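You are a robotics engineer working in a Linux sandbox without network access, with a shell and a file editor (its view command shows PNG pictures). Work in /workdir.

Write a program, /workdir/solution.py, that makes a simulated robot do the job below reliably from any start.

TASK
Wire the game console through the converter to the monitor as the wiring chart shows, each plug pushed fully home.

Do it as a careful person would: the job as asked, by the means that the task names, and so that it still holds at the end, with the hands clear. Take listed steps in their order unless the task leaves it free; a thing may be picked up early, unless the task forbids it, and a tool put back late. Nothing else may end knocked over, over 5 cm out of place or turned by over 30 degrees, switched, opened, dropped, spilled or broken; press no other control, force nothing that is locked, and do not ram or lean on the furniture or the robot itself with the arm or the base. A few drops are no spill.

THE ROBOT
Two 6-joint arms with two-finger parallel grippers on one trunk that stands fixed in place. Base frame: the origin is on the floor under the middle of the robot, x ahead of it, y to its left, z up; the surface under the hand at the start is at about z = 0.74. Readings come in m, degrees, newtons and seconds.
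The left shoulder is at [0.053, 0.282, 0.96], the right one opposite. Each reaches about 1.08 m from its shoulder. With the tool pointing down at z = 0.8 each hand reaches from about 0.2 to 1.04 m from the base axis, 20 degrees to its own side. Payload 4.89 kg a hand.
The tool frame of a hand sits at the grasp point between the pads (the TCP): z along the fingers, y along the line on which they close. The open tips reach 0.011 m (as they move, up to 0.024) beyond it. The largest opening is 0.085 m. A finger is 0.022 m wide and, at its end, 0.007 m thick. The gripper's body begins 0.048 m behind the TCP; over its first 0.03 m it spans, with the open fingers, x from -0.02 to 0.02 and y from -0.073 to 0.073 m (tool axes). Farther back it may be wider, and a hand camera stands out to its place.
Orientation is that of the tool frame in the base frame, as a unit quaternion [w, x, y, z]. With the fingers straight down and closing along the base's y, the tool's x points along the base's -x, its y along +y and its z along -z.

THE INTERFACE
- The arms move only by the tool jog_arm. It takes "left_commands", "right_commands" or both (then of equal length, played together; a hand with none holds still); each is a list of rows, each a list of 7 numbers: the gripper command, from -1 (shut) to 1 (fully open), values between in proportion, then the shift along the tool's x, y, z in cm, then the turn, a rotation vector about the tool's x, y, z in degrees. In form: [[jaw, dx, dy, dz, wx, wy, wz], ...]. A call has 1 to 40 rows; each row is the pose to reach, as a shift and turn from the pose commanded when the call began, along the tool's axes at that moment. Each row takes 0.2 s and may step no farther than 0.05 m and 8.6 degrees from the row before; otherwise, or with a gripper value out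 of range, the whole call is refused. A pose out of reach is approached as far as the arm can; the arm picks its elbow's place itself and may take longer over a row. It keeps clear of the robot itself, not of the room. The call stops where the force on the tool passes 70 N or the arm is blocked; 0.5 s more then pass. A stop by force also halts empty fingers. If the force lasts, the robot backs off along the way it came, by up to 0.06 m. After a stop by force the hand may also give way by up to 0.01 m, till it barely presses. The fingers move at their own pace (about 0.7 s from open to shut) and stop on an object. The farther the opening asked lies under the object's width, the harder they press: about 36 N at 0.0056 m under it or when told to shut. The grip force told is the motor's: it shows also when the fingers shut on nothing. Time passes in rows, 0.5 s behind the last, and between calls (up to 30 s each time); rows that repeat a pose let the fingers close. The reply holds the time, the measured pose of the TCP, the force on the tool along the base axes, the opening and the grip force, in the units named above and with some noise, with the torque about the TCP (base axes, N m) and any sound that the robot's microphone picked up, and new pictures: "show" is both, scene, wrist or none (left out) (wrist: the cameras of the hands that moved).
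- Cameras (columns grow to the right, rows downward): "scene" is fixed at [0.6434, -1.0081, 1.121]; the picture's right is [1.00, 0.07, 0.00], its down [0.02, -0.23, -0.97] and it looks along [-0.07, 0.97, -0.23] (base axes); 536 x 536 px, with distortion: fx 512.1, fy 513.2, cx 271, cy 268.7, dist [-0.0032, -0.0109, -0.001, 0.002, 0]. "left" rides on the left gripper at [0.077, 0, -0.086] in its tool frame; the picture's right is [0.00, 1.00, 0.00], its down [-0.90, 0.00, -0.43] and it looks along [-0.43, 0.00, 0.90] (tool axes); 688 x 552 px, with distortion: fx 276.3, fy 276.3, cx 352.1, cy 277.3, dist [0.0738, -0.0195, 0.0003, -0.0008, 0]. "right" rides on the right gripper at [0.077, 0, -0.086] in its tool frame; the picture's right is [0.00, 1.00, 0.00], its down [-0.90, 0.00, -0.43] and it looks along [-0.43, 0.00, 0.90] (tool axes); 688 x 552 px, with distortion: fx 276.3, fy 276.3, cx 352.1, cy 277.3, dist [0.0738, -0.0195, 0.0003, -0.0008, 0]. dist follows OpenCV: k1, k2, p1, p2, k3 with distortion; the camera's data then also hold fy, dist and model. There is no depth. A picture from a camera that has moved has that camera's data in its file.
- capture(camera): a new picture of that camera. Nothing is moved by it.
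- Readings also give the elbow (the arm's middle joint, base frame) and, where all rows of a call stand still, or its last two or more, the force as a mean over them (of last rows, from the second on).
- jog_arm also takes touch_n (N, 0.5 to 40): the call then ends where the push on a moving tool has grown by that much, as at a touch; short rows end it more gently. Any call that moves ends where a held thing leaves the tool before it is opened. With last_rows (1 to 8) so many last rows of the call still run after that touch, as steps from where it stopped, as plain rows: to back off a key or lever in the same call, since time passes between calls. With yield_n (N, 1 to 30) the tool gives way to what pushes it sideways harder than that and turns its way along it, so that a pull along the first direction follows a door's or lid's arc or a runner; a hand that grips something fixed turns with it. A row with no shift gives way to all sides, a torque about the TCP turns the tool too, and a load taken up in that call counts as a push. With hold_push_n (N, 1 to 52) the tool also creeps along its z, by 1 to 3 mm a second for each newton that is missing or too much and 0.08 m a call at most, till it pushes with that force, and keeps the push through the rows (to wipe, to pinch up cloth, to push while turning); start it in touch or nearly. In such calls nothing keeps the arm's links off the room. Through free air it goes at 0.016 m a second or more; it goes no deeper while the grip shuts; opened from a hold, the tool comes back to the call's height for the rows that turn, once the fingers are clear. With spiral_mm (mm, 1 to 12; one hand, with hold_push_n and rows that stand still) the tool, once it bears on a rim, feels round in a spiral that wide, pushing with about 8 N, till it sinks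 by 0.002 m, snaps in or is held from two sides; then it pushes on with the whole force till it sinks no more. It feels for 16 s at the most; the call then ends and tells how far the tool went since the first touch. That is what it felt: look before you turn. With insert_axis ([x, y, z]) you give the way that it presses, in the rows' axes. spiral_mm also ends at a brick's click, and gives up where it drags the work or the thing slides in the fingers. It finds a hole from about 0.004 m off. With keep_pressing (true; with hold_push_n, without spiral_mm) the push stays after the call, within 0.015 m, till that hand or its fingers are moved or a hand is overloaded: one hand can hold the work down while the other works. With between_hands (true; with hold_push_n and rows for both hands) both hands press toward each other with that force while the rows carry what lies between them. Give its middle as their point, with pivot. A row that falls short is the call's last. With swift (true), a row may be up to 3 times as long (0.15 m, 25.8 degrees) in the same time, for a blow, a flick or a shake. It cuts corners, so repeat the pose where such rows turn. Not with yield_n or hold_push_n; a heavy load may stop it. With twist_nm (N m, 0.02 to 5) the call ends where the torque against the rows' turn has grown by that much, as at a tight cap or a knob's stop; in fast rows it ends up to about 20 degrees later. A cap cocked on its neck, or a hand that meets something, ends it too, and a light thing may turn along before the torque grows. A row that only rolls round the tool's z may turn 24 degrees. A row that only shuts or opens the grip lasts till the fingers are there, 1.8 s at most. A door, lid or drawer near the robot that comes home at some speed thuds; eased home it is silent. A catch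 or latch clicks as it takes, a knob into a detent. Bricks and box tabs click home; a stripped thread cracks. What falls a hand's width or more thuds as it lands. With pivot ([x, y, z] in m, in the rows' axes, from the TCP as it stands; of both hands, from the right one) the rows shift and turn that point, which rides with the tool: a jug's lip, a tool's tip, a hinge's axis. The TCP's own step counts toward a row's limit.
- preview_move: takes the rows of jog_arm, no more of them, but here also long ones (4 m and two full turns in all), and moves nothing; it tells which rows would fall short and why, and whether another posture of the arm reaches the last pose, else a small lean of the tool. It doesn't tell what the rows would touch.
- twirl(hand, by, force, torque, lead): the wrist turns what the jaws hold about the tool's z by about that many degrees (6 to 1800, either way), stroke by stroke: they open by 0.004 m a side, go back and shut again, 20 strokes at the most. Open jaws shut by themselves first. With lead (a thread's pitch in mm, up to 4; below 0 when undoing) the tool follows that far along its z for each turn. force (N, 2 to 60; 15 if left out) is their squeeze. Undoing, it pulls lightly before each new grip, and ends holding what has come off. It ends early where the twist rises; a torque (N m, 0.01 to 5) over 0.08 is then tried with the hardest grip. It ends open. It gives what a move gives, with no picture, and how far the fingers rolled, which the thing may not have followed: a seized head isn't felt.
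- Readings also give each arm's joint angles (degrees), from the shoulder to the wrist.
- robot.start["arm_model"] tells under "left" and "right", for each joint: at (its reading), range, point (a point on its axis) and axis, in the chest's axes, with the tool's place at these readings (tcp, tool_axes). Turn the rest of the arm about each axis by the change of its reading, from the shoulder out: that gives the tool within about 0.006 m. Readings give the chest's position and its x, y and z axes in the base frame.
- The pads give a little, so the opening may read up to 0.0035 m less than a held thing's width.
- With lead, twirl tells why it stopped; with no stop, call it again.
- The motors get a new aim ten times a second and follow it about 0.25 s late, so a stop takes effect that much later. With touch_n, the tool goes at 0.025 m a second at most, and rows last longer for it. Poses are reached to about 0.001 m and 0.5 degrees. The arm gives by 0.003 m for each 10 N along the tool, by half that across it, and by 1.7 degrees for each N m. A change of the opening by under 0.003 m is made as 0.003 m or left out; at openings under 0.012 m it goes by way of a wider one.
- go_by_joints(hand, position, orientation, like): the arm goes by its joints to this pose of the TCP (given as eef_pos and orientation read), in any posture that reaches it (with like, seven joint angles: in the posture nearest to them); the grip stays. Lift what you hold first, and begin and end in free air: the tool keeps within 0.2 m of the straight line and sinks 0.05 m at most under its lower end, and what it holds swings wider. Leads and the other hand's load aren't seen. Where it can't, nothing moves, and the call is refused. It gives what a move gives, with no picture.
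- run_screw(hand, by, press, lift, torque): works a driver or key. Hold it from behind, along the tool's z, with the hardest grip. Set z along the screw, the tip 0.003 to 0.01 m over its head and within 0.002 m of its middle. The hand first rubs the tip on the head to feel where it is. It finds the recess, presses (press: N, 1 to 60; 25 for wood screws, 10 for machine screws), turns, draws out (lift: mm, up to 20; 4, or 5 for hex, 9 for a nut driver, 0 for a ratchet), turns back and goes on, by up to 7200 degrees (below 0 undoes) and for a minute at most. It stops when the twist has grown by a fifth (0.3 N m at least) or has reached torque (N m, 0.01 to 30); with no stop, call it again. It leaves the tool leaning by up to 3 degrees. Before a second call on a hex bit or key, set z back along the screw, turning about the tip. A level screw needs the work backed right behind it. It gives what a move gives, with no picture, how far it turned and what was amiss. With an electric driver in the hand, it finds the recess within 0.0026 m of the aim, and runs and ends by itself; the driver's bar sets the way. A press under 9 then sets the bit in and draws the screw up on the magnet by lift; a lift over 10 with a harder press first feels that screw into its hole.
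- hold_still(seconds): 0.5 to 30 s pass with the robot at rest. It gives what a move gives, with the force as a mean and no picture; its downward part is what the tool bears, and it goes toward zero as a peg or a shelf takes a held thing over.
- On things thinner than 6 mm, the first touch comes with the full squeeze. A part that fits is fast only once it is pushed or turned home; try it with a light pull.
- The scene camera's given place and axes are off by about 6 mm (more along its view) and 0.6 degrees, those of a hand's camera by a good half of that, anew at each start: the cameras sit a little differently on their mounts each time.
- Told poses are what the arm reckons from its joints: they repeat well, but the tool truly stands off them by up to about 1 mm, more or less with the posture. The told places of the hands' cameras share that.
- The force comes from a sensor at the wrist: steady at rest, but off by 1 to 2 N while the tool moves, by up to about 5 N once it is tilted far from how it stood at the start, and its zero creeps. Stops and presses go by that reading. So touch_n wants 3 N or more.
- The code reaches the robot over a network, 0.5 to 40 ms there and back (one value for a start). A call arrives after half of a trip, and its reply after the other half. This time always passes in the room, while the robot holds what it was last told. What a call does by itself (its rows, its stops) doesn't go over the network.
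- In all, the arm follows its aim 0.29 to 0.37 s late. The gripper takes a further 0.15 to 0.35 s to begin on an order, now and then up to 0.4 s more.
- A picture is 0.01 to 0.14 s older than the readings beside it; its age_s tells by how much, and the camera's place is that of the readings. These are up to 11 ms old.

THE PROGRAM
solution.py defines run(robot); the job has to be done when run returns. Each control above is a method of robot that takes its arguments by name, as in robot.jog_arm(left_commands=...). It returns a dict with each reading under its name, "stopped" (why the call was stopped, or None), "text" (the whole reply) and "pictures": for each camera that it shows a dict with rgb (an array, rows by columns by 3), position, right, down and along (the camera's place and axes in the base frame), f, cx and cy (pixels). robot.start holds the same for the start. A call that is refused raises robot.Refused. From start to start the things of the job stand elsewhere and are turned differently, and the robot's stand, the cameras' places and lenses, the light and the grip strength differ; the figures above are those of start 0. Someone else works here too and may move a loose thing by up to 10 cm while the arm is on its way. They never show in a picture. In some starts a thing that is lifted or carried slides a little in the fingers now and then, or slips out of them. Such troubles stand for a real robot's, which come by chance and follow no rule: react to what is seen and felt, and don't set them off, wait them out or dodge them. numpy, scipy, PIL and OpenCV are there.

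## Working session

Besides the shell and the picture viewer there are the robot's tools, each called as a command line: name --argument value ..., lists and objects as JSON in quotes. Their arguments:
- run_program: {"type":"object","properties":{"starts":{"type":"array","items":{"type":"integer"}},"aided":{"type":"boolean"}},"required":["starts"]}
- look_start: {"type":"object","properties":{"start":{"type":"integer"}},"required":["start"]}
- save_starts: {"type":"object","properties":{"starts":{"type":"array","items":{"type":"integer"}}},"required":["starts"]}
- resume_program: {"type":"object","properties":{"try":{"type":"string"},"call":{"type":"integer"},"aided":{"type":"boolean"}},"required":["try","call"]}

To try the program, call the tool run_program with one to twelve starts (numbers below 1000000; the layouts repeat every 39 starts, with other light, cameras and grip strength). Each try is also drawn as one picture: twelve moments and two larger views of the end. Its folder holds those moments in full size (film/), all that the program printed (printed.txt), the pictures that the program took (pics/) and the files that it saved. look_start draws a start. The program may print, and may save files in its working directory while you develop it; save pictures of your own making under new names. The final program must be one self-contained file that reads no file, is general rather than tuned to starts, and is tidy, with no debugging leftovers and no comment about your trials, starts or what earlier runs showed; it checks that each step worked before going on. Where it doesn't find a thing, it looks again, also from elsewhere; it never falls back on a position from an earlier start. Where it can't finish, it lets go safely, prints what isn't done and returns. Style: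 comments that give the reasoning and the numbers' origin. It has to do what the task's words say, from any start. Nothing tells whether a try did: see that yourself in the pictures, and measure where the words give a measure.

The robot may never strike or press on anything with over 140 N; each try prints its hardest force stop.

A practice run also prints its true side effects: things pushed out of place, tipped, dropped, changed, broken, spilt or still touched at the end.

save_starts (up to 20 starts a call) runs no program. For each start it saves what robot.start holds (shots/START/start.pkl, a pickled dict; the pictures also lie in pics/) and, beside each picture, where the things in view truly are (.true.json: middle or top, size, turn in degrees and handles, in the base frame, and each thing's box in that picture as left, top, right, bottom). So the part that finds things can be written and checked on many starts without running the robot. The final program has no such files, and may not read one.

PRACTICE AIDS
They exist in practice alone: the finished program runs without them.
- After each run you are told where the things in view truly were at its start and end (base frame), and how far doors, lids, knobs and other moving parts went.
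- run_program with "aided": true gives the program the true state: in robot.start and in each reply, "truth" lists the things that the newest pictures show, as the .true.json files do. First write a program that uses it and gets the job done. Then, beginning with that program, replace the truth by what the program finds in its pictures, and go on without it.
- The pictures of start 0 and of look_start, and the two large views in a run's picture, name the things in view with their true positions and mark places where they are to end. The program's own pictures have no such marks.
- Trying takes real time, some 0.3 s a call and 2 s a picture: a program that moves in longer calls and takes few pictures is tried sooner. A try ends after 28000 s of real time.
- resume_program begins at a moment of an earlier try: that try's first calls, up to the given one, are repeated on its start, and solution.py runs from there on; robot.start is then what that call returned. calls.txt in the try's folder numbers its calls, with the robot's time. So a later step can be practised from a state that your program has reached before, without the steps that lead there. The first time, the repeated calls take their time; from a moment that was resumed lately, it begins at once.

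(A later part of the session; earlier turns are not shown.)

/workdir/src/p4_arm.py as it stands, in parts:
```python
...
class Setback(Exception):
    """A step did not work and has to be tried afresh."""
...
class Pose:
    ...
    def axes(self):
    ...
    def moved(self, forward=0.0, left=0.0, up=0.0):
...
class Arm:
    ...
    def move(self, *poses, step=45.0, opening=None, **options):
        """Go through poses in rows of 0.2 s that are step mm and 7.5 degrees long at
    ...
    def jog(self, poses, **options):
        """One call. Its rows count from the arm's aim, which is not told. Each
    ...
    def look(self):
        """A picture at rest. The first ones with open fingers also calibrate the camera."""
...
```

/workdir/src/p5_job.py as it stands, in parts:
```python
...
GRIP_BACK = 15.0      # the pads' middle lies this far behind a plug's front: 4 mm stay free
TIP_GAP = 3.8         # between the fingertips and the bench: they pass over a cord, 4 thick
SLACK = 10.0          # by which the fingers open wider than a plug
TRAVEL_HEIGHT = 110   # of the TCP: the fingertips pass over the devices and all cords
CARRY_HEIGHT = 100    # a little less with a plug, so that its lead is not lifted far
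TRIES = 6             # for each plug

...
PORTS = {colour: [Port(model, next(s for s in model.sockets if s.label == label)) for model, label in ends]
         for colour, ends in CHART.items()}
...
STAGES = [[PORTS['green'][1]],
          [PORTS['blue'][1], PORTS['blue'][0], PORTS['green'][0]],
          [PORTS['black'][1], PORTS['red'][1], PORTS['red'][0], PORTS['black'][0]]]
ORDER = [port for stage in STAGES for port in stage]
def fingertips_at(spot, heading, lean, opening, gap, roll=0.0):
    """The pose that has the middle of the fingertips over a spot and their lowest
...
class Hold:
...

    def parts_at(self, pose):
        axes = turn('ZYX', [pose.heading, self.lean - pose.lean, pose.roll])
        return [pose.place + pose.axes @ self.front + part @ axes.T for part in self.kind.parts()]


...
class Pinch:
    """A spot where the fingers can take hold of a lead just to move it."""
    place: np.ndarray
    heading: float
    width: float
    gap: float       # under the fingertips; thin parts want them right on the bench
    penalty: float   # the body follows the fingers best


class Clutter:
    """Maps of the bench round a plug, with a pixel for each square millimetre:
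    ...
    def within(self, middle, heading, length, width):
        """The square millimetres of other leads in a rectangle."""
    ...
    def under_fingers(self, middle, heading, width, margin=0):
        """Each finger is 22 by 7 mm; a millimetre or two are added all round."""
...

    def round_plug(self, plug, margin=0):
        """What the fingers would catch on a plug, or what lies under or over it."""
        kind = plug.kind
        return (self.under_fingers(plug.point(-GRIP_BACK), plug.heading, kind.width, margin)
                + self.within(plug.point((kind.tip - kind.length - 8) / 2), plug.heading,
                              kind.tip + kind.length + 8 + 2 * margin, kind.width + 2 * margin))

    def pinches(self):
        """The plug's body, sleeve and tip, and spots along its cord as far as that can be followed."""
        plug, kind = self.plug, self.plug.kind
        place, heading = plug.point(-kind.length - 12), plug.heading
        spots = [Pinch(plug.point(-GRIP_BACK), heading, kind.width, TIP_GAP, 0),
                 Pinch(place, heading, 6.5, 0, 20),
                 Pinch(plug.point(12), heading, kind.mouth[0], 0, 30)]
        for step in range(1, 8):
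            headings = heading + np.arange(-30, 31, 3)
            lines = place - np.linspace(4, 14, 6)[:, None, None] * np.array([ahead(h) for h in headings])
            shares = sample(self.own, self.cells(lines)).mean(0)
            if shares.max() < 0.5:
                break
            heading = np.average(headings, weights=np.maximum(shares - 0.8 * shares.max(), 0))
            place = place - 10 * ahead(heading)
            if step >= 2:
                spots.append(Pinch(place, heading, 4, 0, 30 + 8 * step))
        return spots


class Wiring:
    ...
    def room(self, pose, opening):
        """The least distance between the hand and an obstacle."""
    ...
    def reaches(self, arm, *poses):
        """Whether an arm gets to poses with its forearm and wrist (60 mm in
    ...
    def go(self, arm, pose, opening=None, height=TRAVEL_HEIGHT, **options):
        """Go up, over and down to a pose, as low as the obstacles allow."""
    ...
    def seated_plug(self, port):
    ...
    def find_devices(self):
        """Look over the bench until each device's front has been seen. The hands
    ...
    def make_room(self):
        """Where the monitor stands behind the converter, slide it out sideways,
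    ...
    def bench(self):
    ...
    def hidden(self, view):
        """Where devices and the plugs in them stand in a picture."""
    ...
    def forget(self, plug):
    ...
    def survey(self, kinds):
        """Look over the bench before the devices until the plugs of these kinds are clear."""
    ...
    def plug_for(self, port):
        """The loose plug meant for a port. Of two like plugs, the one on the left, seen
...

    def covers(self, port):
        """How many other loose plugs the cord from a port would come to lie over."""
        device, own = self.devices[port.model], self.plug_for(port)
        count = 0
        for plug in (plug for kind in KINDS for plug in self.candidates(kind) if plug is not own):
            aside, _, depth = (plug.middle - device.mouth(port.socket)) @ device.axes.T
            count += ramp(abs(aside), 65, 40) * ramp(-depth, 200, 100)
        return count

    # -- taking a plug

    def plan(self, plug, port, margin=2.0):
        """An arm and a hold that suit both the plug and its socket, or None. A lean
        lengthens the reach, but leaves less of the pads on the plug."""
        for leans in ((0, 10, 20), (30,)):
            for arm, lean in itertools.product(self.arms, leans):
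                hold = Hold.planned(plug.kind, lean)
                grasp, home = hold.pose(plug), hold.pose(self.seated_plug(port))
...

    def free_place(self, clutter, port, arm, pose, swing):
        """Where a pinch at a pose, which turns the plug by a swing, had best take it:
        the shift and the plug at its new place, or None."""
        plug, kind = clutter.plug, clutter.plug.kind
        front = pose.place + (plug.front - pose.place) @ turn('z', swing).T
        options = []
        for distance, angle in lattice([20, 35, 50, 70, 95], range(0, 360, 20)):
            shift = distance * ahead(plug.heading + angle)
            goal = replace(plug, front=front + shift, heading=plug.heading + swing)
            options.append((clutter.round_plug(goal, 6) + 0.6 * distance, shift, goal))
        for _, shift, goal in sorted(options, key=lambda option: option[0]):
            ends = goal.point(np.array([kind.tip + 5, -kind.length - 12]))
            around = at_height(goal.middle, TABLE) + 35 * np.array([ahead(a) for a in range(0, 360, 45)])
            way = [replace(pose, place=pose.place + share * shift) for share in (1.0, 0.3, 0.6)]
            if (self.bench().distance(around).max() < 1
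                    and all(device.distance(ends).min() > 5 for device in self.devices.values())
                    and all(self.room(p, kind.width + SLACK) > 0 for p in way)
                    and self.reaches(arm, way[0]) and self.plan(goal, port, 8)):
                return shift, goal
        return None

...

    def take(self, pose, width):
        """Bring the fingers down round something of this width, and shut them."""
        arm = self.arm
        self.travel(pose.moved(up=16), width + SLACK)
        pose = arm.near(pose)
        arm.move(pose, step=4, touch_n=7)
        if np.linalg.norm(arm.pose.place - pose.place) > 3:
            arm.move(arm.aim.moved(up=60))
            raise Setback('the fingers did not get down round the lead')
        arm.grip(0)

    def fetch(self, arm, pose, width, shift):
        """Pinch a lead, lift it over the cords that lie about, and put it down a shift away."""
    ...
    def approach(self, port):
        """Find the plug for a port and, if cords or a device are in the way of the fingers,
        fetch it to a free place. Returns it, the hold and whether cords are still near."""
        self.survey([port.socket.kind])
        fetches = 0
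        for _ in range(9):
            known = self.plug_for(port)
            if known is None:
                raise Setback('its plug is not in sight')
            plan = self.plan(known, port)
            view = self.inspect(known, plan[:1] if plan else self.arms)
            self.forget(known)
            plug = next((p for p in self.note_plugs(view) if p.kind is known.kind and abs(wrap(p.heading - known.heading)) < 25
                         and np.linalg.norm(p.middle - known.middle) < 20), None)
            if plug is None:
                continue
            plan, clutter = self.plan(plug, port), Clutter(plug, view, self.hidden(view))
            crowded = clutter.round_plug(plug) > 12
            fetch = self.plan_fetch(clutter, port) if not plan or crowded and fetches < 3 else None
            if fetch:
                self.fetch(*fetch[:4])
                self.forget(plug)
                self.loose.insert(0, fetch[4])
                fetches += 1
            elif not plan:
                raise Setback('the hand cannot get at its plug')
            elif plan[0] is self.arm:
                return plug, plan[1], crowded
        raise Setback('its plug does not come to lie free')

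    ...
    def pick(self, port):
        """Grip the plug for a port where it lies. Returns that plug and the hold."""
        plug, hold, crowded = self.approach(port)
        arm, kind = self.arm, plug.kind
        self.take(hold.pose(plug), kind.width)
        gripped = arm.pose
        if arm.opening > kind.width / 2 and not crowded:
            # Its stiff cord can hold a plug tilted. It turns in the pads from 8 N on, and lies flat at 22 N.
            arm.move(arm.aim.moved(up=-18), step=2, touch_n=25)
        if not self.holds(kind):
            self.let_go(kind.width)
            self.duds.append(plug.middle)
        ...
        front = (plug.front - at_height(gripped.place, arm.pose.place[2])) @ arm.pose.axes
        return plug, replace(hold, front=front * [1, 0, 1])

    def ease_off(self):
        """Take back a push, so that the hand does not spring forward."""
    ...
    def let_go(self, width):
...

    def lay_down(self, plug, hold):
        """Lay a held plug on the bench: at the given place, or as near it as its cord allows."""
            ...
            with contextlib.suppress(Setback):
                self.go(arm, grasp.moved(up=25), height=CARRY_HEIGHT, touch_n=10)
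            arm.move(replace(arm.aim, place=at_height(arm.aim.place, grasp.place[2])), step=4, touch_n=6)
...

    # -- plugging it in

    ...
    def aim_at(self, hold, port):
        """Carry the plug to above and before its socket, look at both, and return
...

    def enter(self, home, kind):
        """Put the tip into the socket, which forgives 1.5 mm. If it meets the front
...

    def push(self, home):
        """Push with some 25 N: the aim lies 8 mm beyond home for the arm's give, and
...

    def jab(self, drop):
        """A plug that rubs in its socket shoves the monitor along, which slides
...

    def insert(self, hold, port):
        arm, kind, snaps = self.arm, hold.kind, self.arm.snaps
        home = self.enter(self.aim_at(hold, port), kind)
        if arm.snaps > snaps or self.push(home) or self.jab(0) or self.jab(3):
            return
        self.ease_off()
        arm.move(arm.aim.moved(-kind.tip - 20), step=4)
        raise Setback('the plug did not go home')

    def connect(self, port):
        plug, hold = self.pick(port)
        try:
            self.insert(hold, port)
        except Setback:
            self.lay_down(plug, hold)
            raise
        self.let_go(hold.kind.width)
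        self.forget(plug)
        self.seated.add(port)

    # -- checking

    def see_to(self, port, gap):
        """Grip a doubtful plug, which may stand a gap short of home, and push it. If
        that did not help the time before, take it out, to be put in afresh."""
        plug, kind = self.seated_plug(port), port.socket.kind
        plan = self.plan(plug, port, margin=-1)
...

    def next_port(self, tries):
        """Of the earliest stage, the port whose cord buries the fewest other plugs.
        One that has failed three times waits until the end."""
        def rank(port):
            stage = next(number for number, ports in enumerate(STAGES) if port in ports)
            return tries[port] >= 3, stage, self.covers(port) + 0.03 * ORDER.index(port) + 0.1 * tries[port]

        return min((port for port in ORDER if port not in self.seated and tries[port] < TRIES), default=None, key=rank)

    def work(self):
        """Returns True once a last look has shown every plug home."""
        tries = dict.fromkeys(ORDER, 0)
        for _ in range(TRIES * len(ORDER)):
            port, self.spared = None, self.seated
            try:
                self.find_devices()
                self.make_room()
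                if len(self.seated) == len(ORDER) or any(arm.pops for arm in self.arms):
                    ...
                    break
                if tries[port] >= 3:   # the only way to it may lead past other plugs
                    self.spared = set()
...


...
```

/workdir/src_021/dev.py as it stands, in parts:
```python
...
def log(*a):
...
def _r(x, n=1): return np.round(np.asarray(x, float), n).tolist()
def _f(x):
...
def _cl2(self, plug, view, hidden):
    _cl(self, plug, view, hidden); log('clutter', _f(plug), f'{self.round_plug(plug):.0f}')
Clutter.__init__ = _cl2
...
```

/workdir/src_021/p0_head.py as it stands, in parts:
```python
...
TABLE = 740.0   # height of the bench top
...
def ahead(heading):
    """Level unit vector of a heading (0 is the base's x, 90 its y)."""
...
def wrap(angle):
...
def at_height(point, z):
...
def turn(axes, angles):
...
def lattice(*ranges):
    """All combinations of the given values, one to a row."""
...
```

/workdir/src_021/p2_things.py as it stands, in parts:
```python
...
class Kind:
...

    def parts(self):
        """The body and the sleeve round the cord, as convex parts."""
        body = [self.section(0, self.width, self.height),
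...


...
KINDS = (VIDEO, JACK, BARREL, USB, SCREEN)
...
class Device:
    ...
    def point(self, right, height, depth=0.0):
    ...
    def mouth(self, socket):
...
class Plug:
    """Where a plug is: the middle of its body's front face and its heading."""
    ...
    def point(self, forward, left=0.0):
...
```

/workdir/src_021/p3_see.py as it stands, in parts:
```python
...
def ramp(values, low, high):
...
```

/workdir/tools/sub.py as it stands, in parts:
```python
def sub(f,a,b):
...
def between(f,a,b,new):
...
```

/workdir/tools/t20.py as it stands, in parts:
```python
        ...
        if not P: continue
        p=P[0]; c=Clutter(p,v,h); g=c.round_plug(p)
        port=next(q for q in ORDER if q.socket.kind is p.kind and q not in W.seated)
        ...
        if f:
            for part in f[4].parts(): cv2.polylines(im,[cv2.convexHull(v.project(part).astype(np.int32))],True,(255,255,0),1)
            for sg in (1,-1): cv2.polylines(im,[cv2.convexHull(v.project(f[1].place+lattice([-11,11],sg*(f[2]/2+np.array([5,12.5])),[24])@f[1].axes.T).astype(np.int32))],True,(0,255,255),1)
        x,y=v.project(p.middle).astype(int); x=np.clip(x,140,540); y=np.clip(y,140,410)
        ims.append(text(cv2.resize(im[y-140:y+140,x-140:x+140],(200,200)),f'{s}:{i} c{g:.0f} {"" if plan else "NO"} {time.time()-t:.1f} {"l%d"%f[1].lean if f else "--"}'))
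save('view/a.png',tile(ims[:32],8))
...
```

```bash
cd /workdir; python - <<'E'
import sys; sys.path.insert(0,'tools')
from sub import *
sub('p5_job.py',"TRIES = 6             # for each plug","TRIES = 10            # for each plug; after half of them it waits until the others are done")
between('p5_job.py',"    def round_plug(self","    def pinches(self)",'''    def round_plug(self, plug, margin=0):
        """What lies under or over a plug."""
        kind = plug.kind
        return self.within(plug.point((kind.tip - kind.length - 8) / 2), plug.heading,
                           kind.tip + kind.length + 8 + 2 * margin, kind.width + 2 * margin)

    def round_grip(self, plug, margin=0):
        """The same and, at a third of the weight, what the fingers would pass over."""
        return (self.round_plug(plug, margin)
                + self.under_fingers(plug.point(-GRIP_BACK), plug.heading, plug.kind.width, margin) / 3)

''')
between('p5_job.py',"    def free_place(self","    def take(self",'''    def free_places(self, clutter):
        """The shifts that a plug could be given, the best first: they end clear of other
        leads, cross few on the way, and are short. A cord follows a pull, but not a push."""
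        plug, options = clutter.plug, []
        for distance, angle in lattice([20, 35, 50, 70, 95, 120, 150], range(0, 360, 15)):
            shift = distance * ahead(plug.heading + angle)
            *way, goal = (replace(plug, front=plug.front + share * shift) for share in (0.25, 0.5, 0.75, 1))
            cost = (clutter.round_grip(goal, 6) + sum(map(clutter.round_plug, way)) / 3
                    + distance * (0.6 + 0.5 * (abs(wrap(angle)) > 110)))
            options.append((cost, shift))
        return [shift for _, shift in sorted(options, key=lambda option: option[0])]

    def suits(self, plug, port):
        """Whether a plug would lie well on the bench, and where the hand gets at it."""
        ends = plug.point(np.array([plug.kind.tip + 5, -plug.kind.length - 12]))
        around = at_height(plug.middle, TABLE) + 35 * np.array([ahead(a) for a in range(0, 360, 45)])
        return (self.bench().distance(around).max() < 1
                and all(device.distance(ends).min() > 5 for device in self.devices.values())
                and self.plan(plug, port, 6) is not None)

    def pinch_poses(self, clutter):
        """The arms and poses that can pinch a lead, the best first, each with the width between
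        the fingers. Fingers that lean, roll or stand askew to the lead get closer to a device."""
        options = []
        for pinch, lean, skew, roll in itertools.product(clutter.pinches(), (0, 15, -15, 30, -30),
                                                         (0, 30, -30, 45, -45), (0, 8, -8, 15, -15)):
            if abs(roll) > pinch.play or skew and pinch.width > 8:   # wide parts want the pads square
                continue
            width = pinch.width + 0.25 * abs(skew)
            cost = pinch.penalty + abs(lean) + abs(skew) + 2.5 * abs(roll)
            cost += clutter.under_fingers(pinch.place, pinch.heading + skew, width) * (1 if pinch.gap else 3)
            for (number, arm), heading in itertools.product(enumerate(self.arms), pinch.heading + skew + np.array([0, 180])):
                pose = fingertips_at(pinch.place + 0.2 * lean * ahead(heading), heading, lean, width,
                                     max(pinch.gap - 0.1 * abs(lean) - 0.3 * abs(roll), 0), roll)
                options.append((cost + 15 * number, arm, pose, width))
        for _, arm, pose, width in sorted(options, key=lambda option: option[0]):
            if self.room(pose, width + SLACK) > 1 and self.reaches(arm, pose, pose.moved(up=60)):
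                yield arm, pose, width

    def plan_fetch(self, clutter, port):
        """The arm, the pinch's pose and width, and the shift that bring a plug out from
        among other leads or from beside a device, or None."""
        plug = clutter.plug
        shifts = (s for s in self.free_places(clutter) if self.suits(replace(plug, front=plug.front + s), port))
        pinches = list(itertools.islice(self.pinch_poses(clutter), 12))
        for shift, (arm, pose, width) in itertools.product(itertools.islice(shifts, 12), pinches):
            way = [replace(pose, place=pose.place + share * shift) for share in (1.0, 0.3, 0.6)]
            if all(self.room(p, width + SLACK) > 0 for p in way) and self.reaches(arm, way[0]):
                return arm, pose, width, shift
        return None

''')
sub('p5_job.py',"""    penalty: float   # the body follows the fingers best
""","""    play: float      # how far the hand may roll with both pads still on it
    penalty: float   # the body follows the fingers best
""")
sub('p5_job.py',"""        spots = [Pinch(plug.point(-GRIP_BACK), heading, kind.width, TIP_GAP, 0),
                 Pinch(place, heading, 6.5, 0, 20),
                 Pinch(plug.point(12), heading, kind.mouth[0], 0, 30)]""","""        spots = [Pinch(plug.point(-GRIP_BACK), heading, kind.width, TIP_GAP, 8, 0),
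                 Pinch(place, heading, 6.5, 0, 15, 20),
                 Pinch(plug.point(12), heading, kind.mouth[0], 0, 8, 30)]""")
sub('p5_job.py',"spots.append(Pinch(place, heading, 4, 0, 30 + 8 * step))","spots.append(Pinch(place, heading, 4, 0, 8, 30 + 8 * step))")
sub('p5_job.py',"""            crowded = clutter.round_plug(plug) > 12
""","""            crowded = clutter.round_grip(plug) > 13
""")
sub('p5_job.py',"""                self.fetch(*fetch[:4])
                self.forget(plug)
                self.loose.insert(0, fetch[4])
""","""                self.fetch(*fetch)
                plug.front = plug.front + fetch[-1]
""")
sub('p5_job.py',"""        One that has failed three times waits until the end.\"\"\"""","""        One that keeps failing waits until the end.\"\"\"""")
sub('p5_job.py',"return tries[port] >= 3, stage,","return tries[port] >= TRIES / 2, stage,")
sub('p5_job.py',"if tries[port] >= 3:   # the only","if tries[port] >= TRIES / 2:   # the only")
sub('dev.py',"self.round_plug(plug)","self.round_grip(plug)")
E
sed -i 's/c.round_plug(p)/c.round_grip(p)/; s/g<=12/g<=13/; s/for part in f\[4\].parts()/for part in replace(p,front=p.front+f[3]).parts()/; s/"l%d"%f\[1\].lean if f/"l%d r%d"%(f[1].lean,f[1].roll) if f/' tools/t20.py
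./build.sh src/dev.py; python tools/t19.py; time python tools/t20.py 021_start12 021_start14 021_start34 021_start36 021_start30
```

```text
0 [('right', (np.int64(270), np.int64(0)), [326.0, -535.0, 1140.0], -23, 0.01), ('left', (np.int64(270), np.int64(0)), [316.0, 557.0, 1140.0], 28, 0.01)]
1 [('right', (np.int64(270), np.int64(0)), [291.0, -595.0, 1140.0], -37, 0.01), ('left', (np.int64(270), np.int64(0)), [320.0, 548.0, 1140.0], 26, 0.01)]
2 [('right', (np.int64(270), np.int64(0)), [339.0, -499.0, 1140.0], -16, 0.01), ('left', (np.int64(270), np.int64(0)), [291.0, 596.0, 1140.0], 37, 0.01)]
3 [('right', (np.int64(270), np.int64(0)), [338.0, -502.0, 1140.0], -16, 0.01), ('left', (np.int64(270), np.int64(0)), [307.0, 571.0, 1140.0], 32, 0.01)]
35
real	3m13.356s
user	3m27.516s
sys	0m2.391s
```

View /workdir/view/a.png

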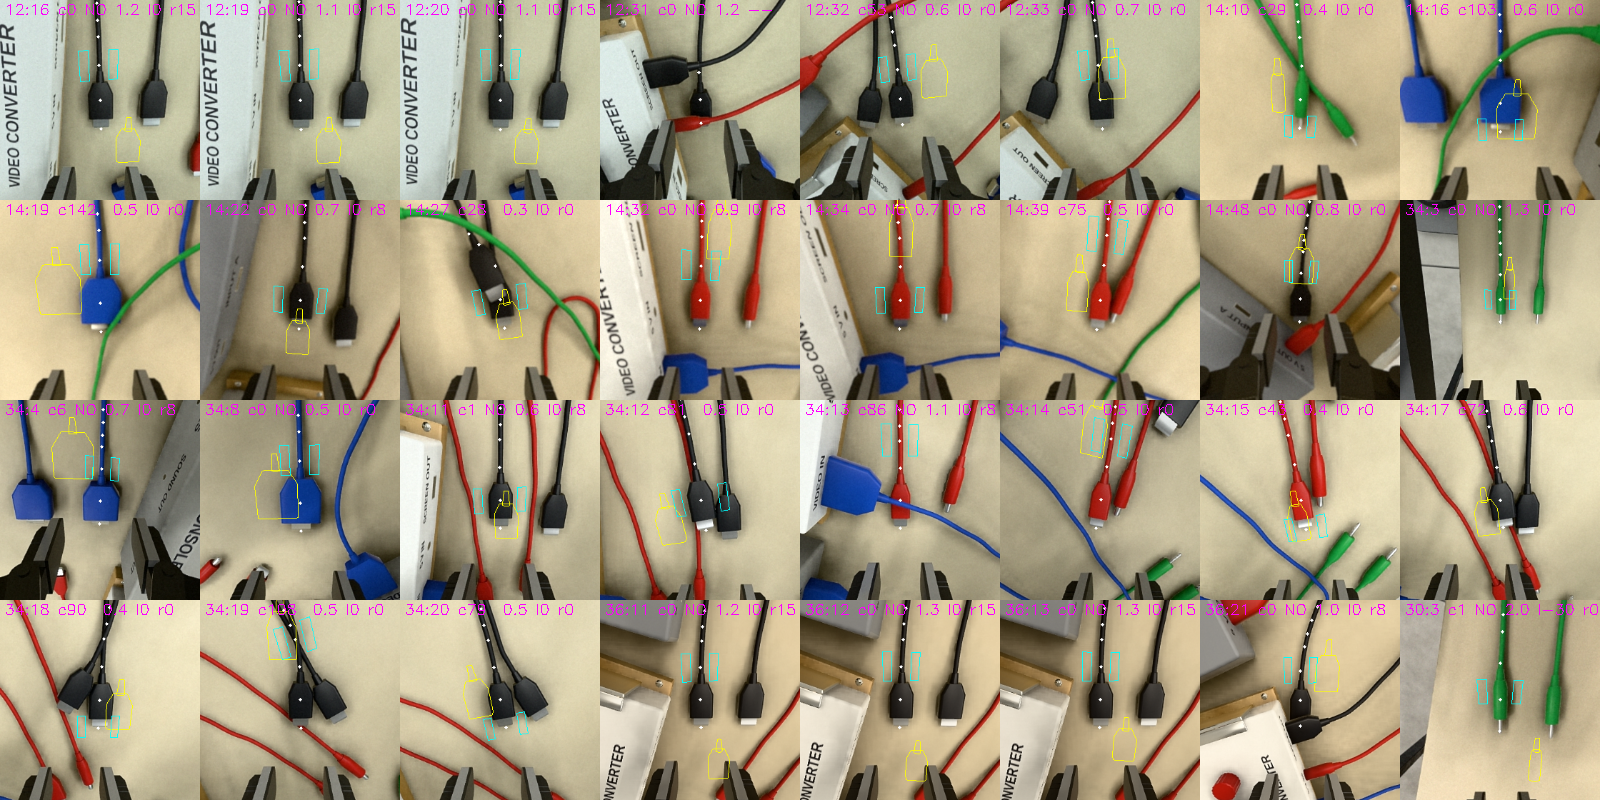

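```bash
cd /workdir; python - <<'E'
import sys; sys.path.insert(0,'tools')
from sub import *
between('p5_job.py',"    def covers(self","    # -- taking a plug",'''    def buries(self, port, plug):
        """How surely a loose plug would come to lie under the plug in a port or its cord."""
        device = self.devices[port.model]
        aside, _, depth = (plug.middle - device.mouth(port.socket)) @ device.axes.T
        return ramp(abs(aside), 65, 40) * ramp(-depth, 200, 100)

''')
between('p5_job.py',"    def next_port(self","    def work(self",'''    def next_port(self, tries):
        """Of the earliest stage, the port whose cord buries the fewest other plugs. A plug that
        lies right before another socket joins that one's stage; one that keeps failing waits."""
        plugs = {port: self.plug_for(port) for port in ORDER if port not in self.seated and tries[port] < TRIES}
        stage = {port: number for number, ports in enumerate(STAGES) for port in ports}
        buried = {(above, below): self.buries(above, plugs[below])
                  for above, below in itertools.permutations(plugs, 2) if plugs[below]}
        for above, below in 2 * [pair for pair, share in buried.items() if share > 0.9]:
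            stage[below] = min(stage[below], stage[above])

        def rank(port):
            covered = sum(share for (above, _), share in buried.items() if above is port)
            return tries[port] >= TRIES / 2, stage[port], covered + 0.03 * ORDER.index(port) + 0.1 * tries[port]

        return min(plugs, default=None, key=rank)

''')
E
cat > src/x6.py <<'E'
def _run(robot):
    J = Wiring(robot); J.spared = J.seated
    J.find_devices(); J.make_room(); J.survey(KINDS)
    for port, offs in ((PORTS['green'][1], [(3, 0), (0, 3), (-2.2, -2.2)]), (PORTS['blue'][1], [(0, 0), (3, 0), (0, 3), (-2.2, -2.2)]), (PORTS['red'][1], [(3, 0), (0, -3)])):
        plug, hold = J.pick(port); arm = J.arm; tip = hold.kind.tip
        for left, up in offs:
            home = J.aim_at(hold, port); h = home.moved(0, left, up); log('TRIAL', port, left, up, _f(home))
            arm.move(h.moved(-tip - 11, 0, 8), h.moved(-tip - 6), step=20)
            arm.move(h.moved(4.5 - tip), step=1.5)
            J.ease_off()
            arm.jog([arm.aim] * 5, hold_push_n=12, spiral_mm=4, insert_axis=(ahead(home.heading) @ arm.aim.axes).tolist())
            log('TEXT', arm.reply['stopped'], '|', [l for l in arm.reply['text'].split('\n') if not l.startswith(('left', 'right', 'chest', 't:'))])
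            log('REL', _r((arm.pose.place - home.place) @ turn('z', home.heading)))
            J.ease_off()
            arm.move(arm.aim.moved(-tip - 10), step=3)
        J.lay_down(plug, hold)
E
./build.sh src/dev.py src/xh.py src/x6.py
```

```text
(no output)
```

run_program --starts '[12]'

```text
start 12: the program ran to its end; ended at 327 s after 110 calls; force stops 0; side effects: none; picture: runs/023_start12/film.png
truly, at the start (base frame, m): video lead middle [0.413, 0.009, 0.743]; video lead plug middle [0.538, -0.054, 0.747], turned -104.0 degrees; video lead plug middle [0.553, 0.008, 0.747], turned -104.0 degrees; sound lead middle [0.409, -0.168, 0.73]; sound lead plug middle [0.585, -0.304, 0.746], turned -110.0 degrees; sound lead plug middle [0.607, -0.266, 0.746], turned -113.0 degrees; power lead middle [0.681, -0.196, 0.742]; power lead plug middle [0.561, -0.157, 0.746], turned 62.0 degrees; power lead plug middle [0.582, -0.118, 0.745], turned 62.0 degrees; screen lead middle [0.783, -0.171, 0.742]; screen lead plug middle [0.655, -0.109, 0.745], turned 55.0 degrees; screen lead plug middle [0.681, -0.073, 0.745], turned 55.0 degrees; game console middle [0.625, 0.197, 0.774], turned -43.0 degrees; light switch rocker middle [0.837, 0.271, 1.193], turned to 7.0 degrees (shut -7.0, open 7.0); door lever middle [0.573, 0.589, 1.021], turned to -0.0 degrees (shut 0.0, open 40.0)
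truly, at the end (base frame, m): video lead middle [0.414, -0.03, 0.743]; video lead plug middle [0.542, -0.055, 0.747], turned -92.0 degrees; video lead plug middle [0.556, 0.008, 0.747], turned -77.0 degrees; sound lead middle [0.465, -0.304, 0.593]; sound lead plug middle [0.577, -0.306, 0.746], turned 93.0 degrees; sound lead plug middle [0.564, -0.26, 0.746], turned 116.0 degrees; power lead middle [0.686, -0.196, 0.742]; power lead plug middle [0.567, -0.163, 0.746], turned 56.0 degrees; power lead plug middle [0.583, -0.118, 0.745], turned 62.0 degrees; screen lead middle [0.783, -0.171, 0.742]; screen lead plug middle [0.655, -0.109, 0.745], turned 55.0 degrees; screen lead plug middle [0.681, -0.073, 0.745], turned 55.0 degrees; door lever middle [0.573, 0.589, 1.021], turned to -0.0 degrees (shut 0.0, open 40.0); door middle [0.369, 0.793, 0.999], turned to 0.0 degrees (shut 0.0, open 100.0); game console middle [0.625, 0.197, 0.774], turned -43.0 degrees; rig monitor middle [0.912, -0.153, 0.852], turned -46.0 degrees
truly, parts that move: light switch rocker turns from -7 (shut) to 7 (open) degrees: 7 at the start, 7 to 7 on the way, 7 at the end; door lever turns from 0 (shut) to 40 (open) degrees: -0 at the start, -0 to -0 on the way, -0 at the end; door turns from 0 (shut) to 100 (open) degrees: 0 at the start, 0 to 0 on the way, 0 at the end
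t 326.6 seated 0
```

```bash
cd /workdir; grep -E "TRIAL|TEXT|REL|spiral" runs/023_start12/log.txt | sed -E "s/'insert_axis': \[[^]]*\]//" | cut -c1-330
```

```text
[14 t46] TRIAL monitor SOUND IN 3 0 P[906.3, -276.7, 796.4] h44.5 l0.0
[18 t57]   jog r 5 {'hold_push_n': 12.0, 'spiral_mm': 4.0, } P[904.0, -279.6, 796.4] h44.7 l-1.6 F [-1.0, 0.4, 0.2] w 12.0 it sank and bears again, or is held from two sides; the commanded pose {'the right tool went since the first touch': [0.0092, 0.0048, 0.0003]} 
[18 t57] TEXT stopped in row 5 (right hand): it sank and bears again, or is held from two sides; the commanded pose is now the measured one | ['the right tool went since the first touch: [0.0092, 0.0048, 0.0003]', 'stopped in row 5 (right hand): it sank and bears again, or is held from two sides; the commanded pose is now the me
[18 t57] REL [-3.7, -0.5, -0.0]
[22 t64] TRIAL monitor SOUND IN 0 3 P[906.5, -276.2, 796.4] h44.7 l0.0
[26 t76]   jog r 5 {'hold_push_n': 12.0, 'spiral_mm': 4.0, } P[903.3, -279.5, 795.6] h43.9 l0.1 F [-2.2, 0.0, 1.4] w 12.0 it sank and bears again, or is held from two sides; the commanded pose {'the right tool went since the first touch': [0.0067, 0.0064, -0.0042]} 
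[26 t76] TEXT stopped in row 5 (right hand): it sank and bears again, or is held from two sides; the commanded pose is now the measured one | ['the right tool went since the first touch: [0.0067, 0.0064, -0.0042]', 'stopped in row 5 (right hand): it sank and bears again, or is held from two sides; the commanded pose is now the m
[26 t76] REL [-4.6, -0.1, -0.8]
[30 t84] TRIAL monitor SOUND IN -2.2 -2.2 P[906.6, -276.6, 796.4] h44.5 l0.0
[34 t94]   jog r 5 {'hold_push_n': 12.0, 'spiral_mm': 4.0, } P[903.9, -279.5, 795.9] h44.3 l-1.2 F [-1.6, 0.7, 0.1] w 12.0 it sank and bears again, or is held from two sides; the commanded pose {'the right tool went since the first touch': [0.0055, 0.0082, 0.0017]} 
[34 t94] TEXT stopped in row 5 (right hand): it sank and bears again, or is held from two sides; the commanded pose is now the measured one | ['the right tool went since the first touch: [0.0055, 0.0082, 0.0017]', 'stopped in row 5 (right hand): it sank and bears again, or is held from two sides; the commanded pose is now the me
[34 t94] REL [-3.9, -0.1, -0.5]
[49 t141] TRIAL converter VIDEO IN 0 0 P[651.6, -21.9, 793.1] h44.7 l0.0
[53 t152]   jog r 5 {'hold_push_n': 12.0, 'spiral_mm': 4.0, } P[648.5, -24.9, 792.9] h44.2 l-0.4 F [-0.7, 0.6, -0.6] w 34.1 it sank and bears again, or is held from two sides; the commanded pose {'the right tool went since the first touch': [0.0001, 0.0005, 0.0001]} 
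[53 t152] TEXT stopped in row 5 (right hand): it sank and bears again, or is held from two sides; the commanded pose is now the measured one | ['the right tool went since the first touch: [0.0001, 0.0005, 0.0001]', 'stopped in row 5 (right hand): it sank and bears again, or is held from two sides; the commanded pose is now the m
[53 t152] REL [-4.3, 0.0, -0.2]
[57 t160] TRIAL converter VIDEO IN 3 0 P[651.8, -21.6, 793.1] h44.7 l0.0
[61 t179]   jog r 5 {'hold_push_n': 12.0, 'spiral_mm': 4.0, } P[650.2, -22.8, 794.3] h44.0 l-4.0 F [-2.1, 0.1, 0.1] w 34.1 it sank and bears again, or is held from two sides; the commanded pose {'the right tool went since the first touch': [0.0054, 0.0016, 0.0012]} 
[61 t179] TEXT stopped in row 5 (right hand): it sank and bears again, or is held from two sides; the commanded pose is now the measured one | ['the right tool went since the first touch: [0.0054, 0.0016, 0.0012]', 'stopped in row 5 (right hand): it sank and bears again, or is held from two sides; the commanded pose is now the m
[61 t179] REL [-1.9, 0.3, 1.2]
[65 t186] TRIAL converter VIDEO IN 0 3 P[651.7, -22.1, 793.1] h44.7 l0.0
[69 t203]   jog r 5 {'hold_push_n': 12.0, 'spiral_mm': 4.0, } P[649.9, -24.1, 793.2] h45.2 l-1.3 F [-1.0, 0.7, 0.7] w 34.1 it sank and bears again, or is held from two sides; the commanded pose {'the right tool went since the first touch': [0.0025, 0.0022, -0.0028]} 
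[69 t203] TEXT stopped in row 5 (right hand): it sank and bears again, or is held from two sides; the commanded pose is now the measured one | ['the right tool went since the first touch: [0.0025, 0.0022, -0.0028]', 'stopped in row 5 (right hand): it sank and bears again, or is held from two sides; the commanded pose is now the 
[69 t203] REL [-2.7, -0.2, 0.1]
[73 t210] TRIAL converter VIDEO IN -2.2 -2.2 P[651.8, -21.9, 793.1] h44.7 l0.0
[77 t226]   jog r 5 {'hold_push_n': 12.0, 'spiral_mm': 4.0, } P[649.8, -24.5, 793.2] h45.1 l-1.7 F [0.3, 0.8, 0.6] w 34.1 it sank and bears again, or is held from two sides; the commanded pose {'the right tool went since the first touch': [0.0013, 0.0036, 0.0022]} 
[77 t226] TEXT stopped in row 5 (right hand): it sank and bears again, or is held from two sides; the commanded pose is now the measured one | ['the right tool went since the first touch: [0.0013, 0.0036, 0.0022]', 'stopped in row 5 (right hand): it sank and bears again, or is held from two sides; the commanded pose is now the m
[77 t226] REL [-3.2, -0.5, 0.1]
[92 t271] TRIAL monitor 5 V OUT 3 0 P[789.0, -157.3, 796.8] h44.5 l0.0
[96 t283]   jog r 5 {'hold_push_n': 12.0, 'spiral_mm': 4.0, } P[786.6, -158.8, 798.2] h43.8 l-2.9 F [-1.1, 0.8, 0.0] w 17.2 it sank and bears again, or is held from two sides; the commanded pose {'the right tool went since the first touch': [0.0057, 0.0027, 0.0014]} 
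[96 t283] TEXT stopped in row 5 (right hand): it sank and bears again, or is held from two sides; the commanded pose is now the measured one | ['the right tool went since the first touch: [0.0057, 0.0027, 0.0014]', 'stopped in row 5 (right hand): it sank and bears again, or is held from two sides; the commanded pose is now the m
[96 t283] REL [-2.8, 0.6, 1.4]
[100 t290] TRIAL monitor 5 V OUT 0 -3 P[788.8, -156.8, 796.8] h44.4 l0.0
[104 t306]   jog r 5 {'hold_push_n': 12.0, 'spiral_mm': 4.0, } P[786.9, -159.9, 797.0] h45.5 l-1.3 F [-0.6, 1.1, 0.5] w 16.8 it sank and bears again, or is held from two sides; the commanded pose {'the right tool went since the first touch': [0.0041, 0.003, 0.0032]} 
[104 t306] TEXT stopped in row 5 (right hand): it sank and bears again, or is held from two sides; the commanded pose is now the measured one | ['the right tool went since the first touch: [0.0041, 0.003, 0.0032]', 'stopped in row 5 (right hand): it sank and bears again, or is held from two sides; the commanded pose is now the m
[104 t306] REL [-3.5, -0.9, 0.2]
```

```bash
cd /workdir; python - <<'E'
import sys; sys.path.insert(0,'tools')
from sub import *
sub('p5_job.py','''    def parts_at(self, pose):
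        axes = turn('ZYX', [pose.heading, self.lean - pose.lean, pose.roll])
        return [pose.place + pose.axes @ self.front + part @ axes.T for part in self.kind.parts()]
''','''    def front_at(self, pose):
        return pose.place + pose.axes @ self.front

    def parts_at(self, pose):
        axes = turn('ZYX', [pose.heading, self.lean - pose.lean, pose.roll])
        return [self.front_at(pose) + part @ axes.T for part in self.kind.parts()]
''')
between('p5_job.py',"    def lay_down(self","    # -- plugging it in",'''    def lay_down(self, hold, port):
        """Lay a held plug on a free spot before its socket, or as near as its cord allows.
        Taken back to where it lay, it could push its lead over the bench's edge."""
        arm, kind = self.arm, hold.kind
        if arm.opening > 2:
            with contextlib.suppress(Setback):
                self.go(arm, hold.pose(self.seated_plug(port)).moved(-110, 0, 45), height=CARRY_HEIGHT, touch_n=10)
            view = arm.look()
            below = Plug(kind, at_height(hold.front_at(arm.pose), TABLE + kind.height / 2), arm.pose.heading, 1.0)
            places = (below.shifted(shift) for shift in Clutter(below, view, self.hidden(view)).free_shifts())
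            plug = next((p for p in places if self.suits(p, port) and self.reaches(arm, hold.pose(p))), below)
            grasp = hold.pose(plug)
            with contextlib.suppress(Setback):
                self.go(arm, grasp.moved(up=25), height=TRAVEL_HEIGHT - 30, touch_n=10)
            arm.move(replace(arm.aim, place=at_height(arm.aim.place, grasp.place[2])), step=4, touch_n=6)
            self.loose.append(plug)
        self.let_go(kind.width)

''')
between('p5_job.py',"    def free_places(self","    def suits(self","")
sub('p5_job.py',"    def pinches(self):",'''    def free_shifts(self):
        """The shifts that the plug could be given, the best first: they end clear of other
        leads, cross few on the way, and are short. A cord follows a pull, but not a push."""
        options = []
        for distance, angle in lattice([20, 35, 50, 70, 95, 120, 150], range(-180, 180, 15)):
            shift = distance * ahead(self.plug.heading + angle)
            *way, goal = (self.plug.shifted(share * shift) for share in (0.25, 0.5, 0.75, 1))
            cost = self.round_grip(goal, 6) + np.mean([self.round_plug(plug) for plug in way])
            options.append((cost + distance * (1.1 if abs(angle) > 110 else 0.6), shift))
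        return [shift for _, shift in sorted(options, key=lambda option: option[0])]

    def pinches(self):''')
sub('p5_job.py','''        plug = clutter.plug
        shifts = (s for s in self.free_places(clutter) if self.suits(replace(plug, front=plug.front + s), port))
''','''        shifts = (shift for shift in clutter.free_shifts() if self.suits(clutter.plug.shifted(shift), port))
''')
sub('p5_job.py',"""                plug.front = plug.front + fetch[-1]
""","""                self.forget(plug)
                self.loose.append(plug.shifted(fetch[-1]))
""")
sub('p2_things.py','''    def parts(self):
        return [self.front + part''','''    def shifted(self, shift):
        return replace(self, front=self.front + shift)

    def parts(self):
        return [self.front + part''')
between('p5_job.py',"    def enter(self","    def push(self",'''    def enter(self, home, hold):
        """Put the tip into the socket, which forgives 1.5 mm. A tip that meets the front
        instead feels round for the socket. Returns the pose that has the plug home."""
        arm, tip, inward = self.arm, hold.kind.tip, ahead(home.heading)
        if not arm.move(home.moved(-tip - 11, 0, 8), home.moved(-tip - 6), step=20):
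            raise Setback('something is in the way before the socket')
        arm.move(home.moved(4.5 - tip), step=1.5)   # a front gives 14 N at this depth
        if -arm.force @ inward < 11:
            return home
        self.ease_off()
        arm.jog([arm.aim] * 5, hold_push_n=12, spiral_mm=4, insert_axis=(inward @ arm.aim.axes).tolist())
        forward, left, up = (hold.front_at(arm.pose) - hold.front_at(home)) @ turn('z', home.heading)
        if forward < 1 - tip:
            raise Setback('the plug did not find the socket')
        return home.moved(0, left, up)

''')
between('p5_job.py',"    def insert(self","    # -- checking",'''    def insert(self, hold, port):
        arm, snaps = self.arm, self.arm.snaps
        home = self.aim_at(hold, port)
        try:
            home = self.enter(home, hold)
            if not (arm.snaps > snaps or self.push(home) or self.jab(0) or self.jab(3)):
                raise Setback('the plug did not go home')
        except Setback:
            self.draw_out(hold.kind)
            raise

    def draw_out(self, kind):
        self.ease_off()
        self.arm.move(self.arm.aim.moved(-kind.tip - 20), step=4)

    def connect(self, port):
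        hold = self.pick(port)
        try:
            self.insert(hold, port)
        except Setback:
            self.lay_down(hold, port)
            raise
        self.let_go(hold.kind.width)
        self.seated.add(port)

''')
sub('p5_job.py','"""Grip the plug for a port where it lies. Returns that plug and the hold."""','"""Grip the plug for a port where it lies. Returns the hold."""')
sub('p5_job.py',"        return plug, replace(hold, front=front * [1, 0, 1])","        self.forget(plug)\n        return replace(hold, front=front * [1, 0, 1])")
sub('p5_job.py','''            arm.move(arm.aim.moved(-kind.tip - 20), step=4)
            return self.lay_down(replace(plug, front=at_height(plug.point(-90), TABLE + kind.height / 2)), hold)
''','''            self.draw_out(kind)
            return self.lay_down(hold, port)
''')
sub('p5_job.py',"self.go(arm, grasp.moved(up=25), height=TRAVEL_HEIGHT - 30, touch_n=10)","self.go(arm, grasp.moved(up=25), height=CARRY_HEIGHT, touch_n=10)")
E
sed -i "s/for k in (\"pop\",/for k in ('spiral',\"pop\",/" sm
./build.sh src/dev.py; python -c "import solution"; rm -f log.txt
```

```text
(no output)
```

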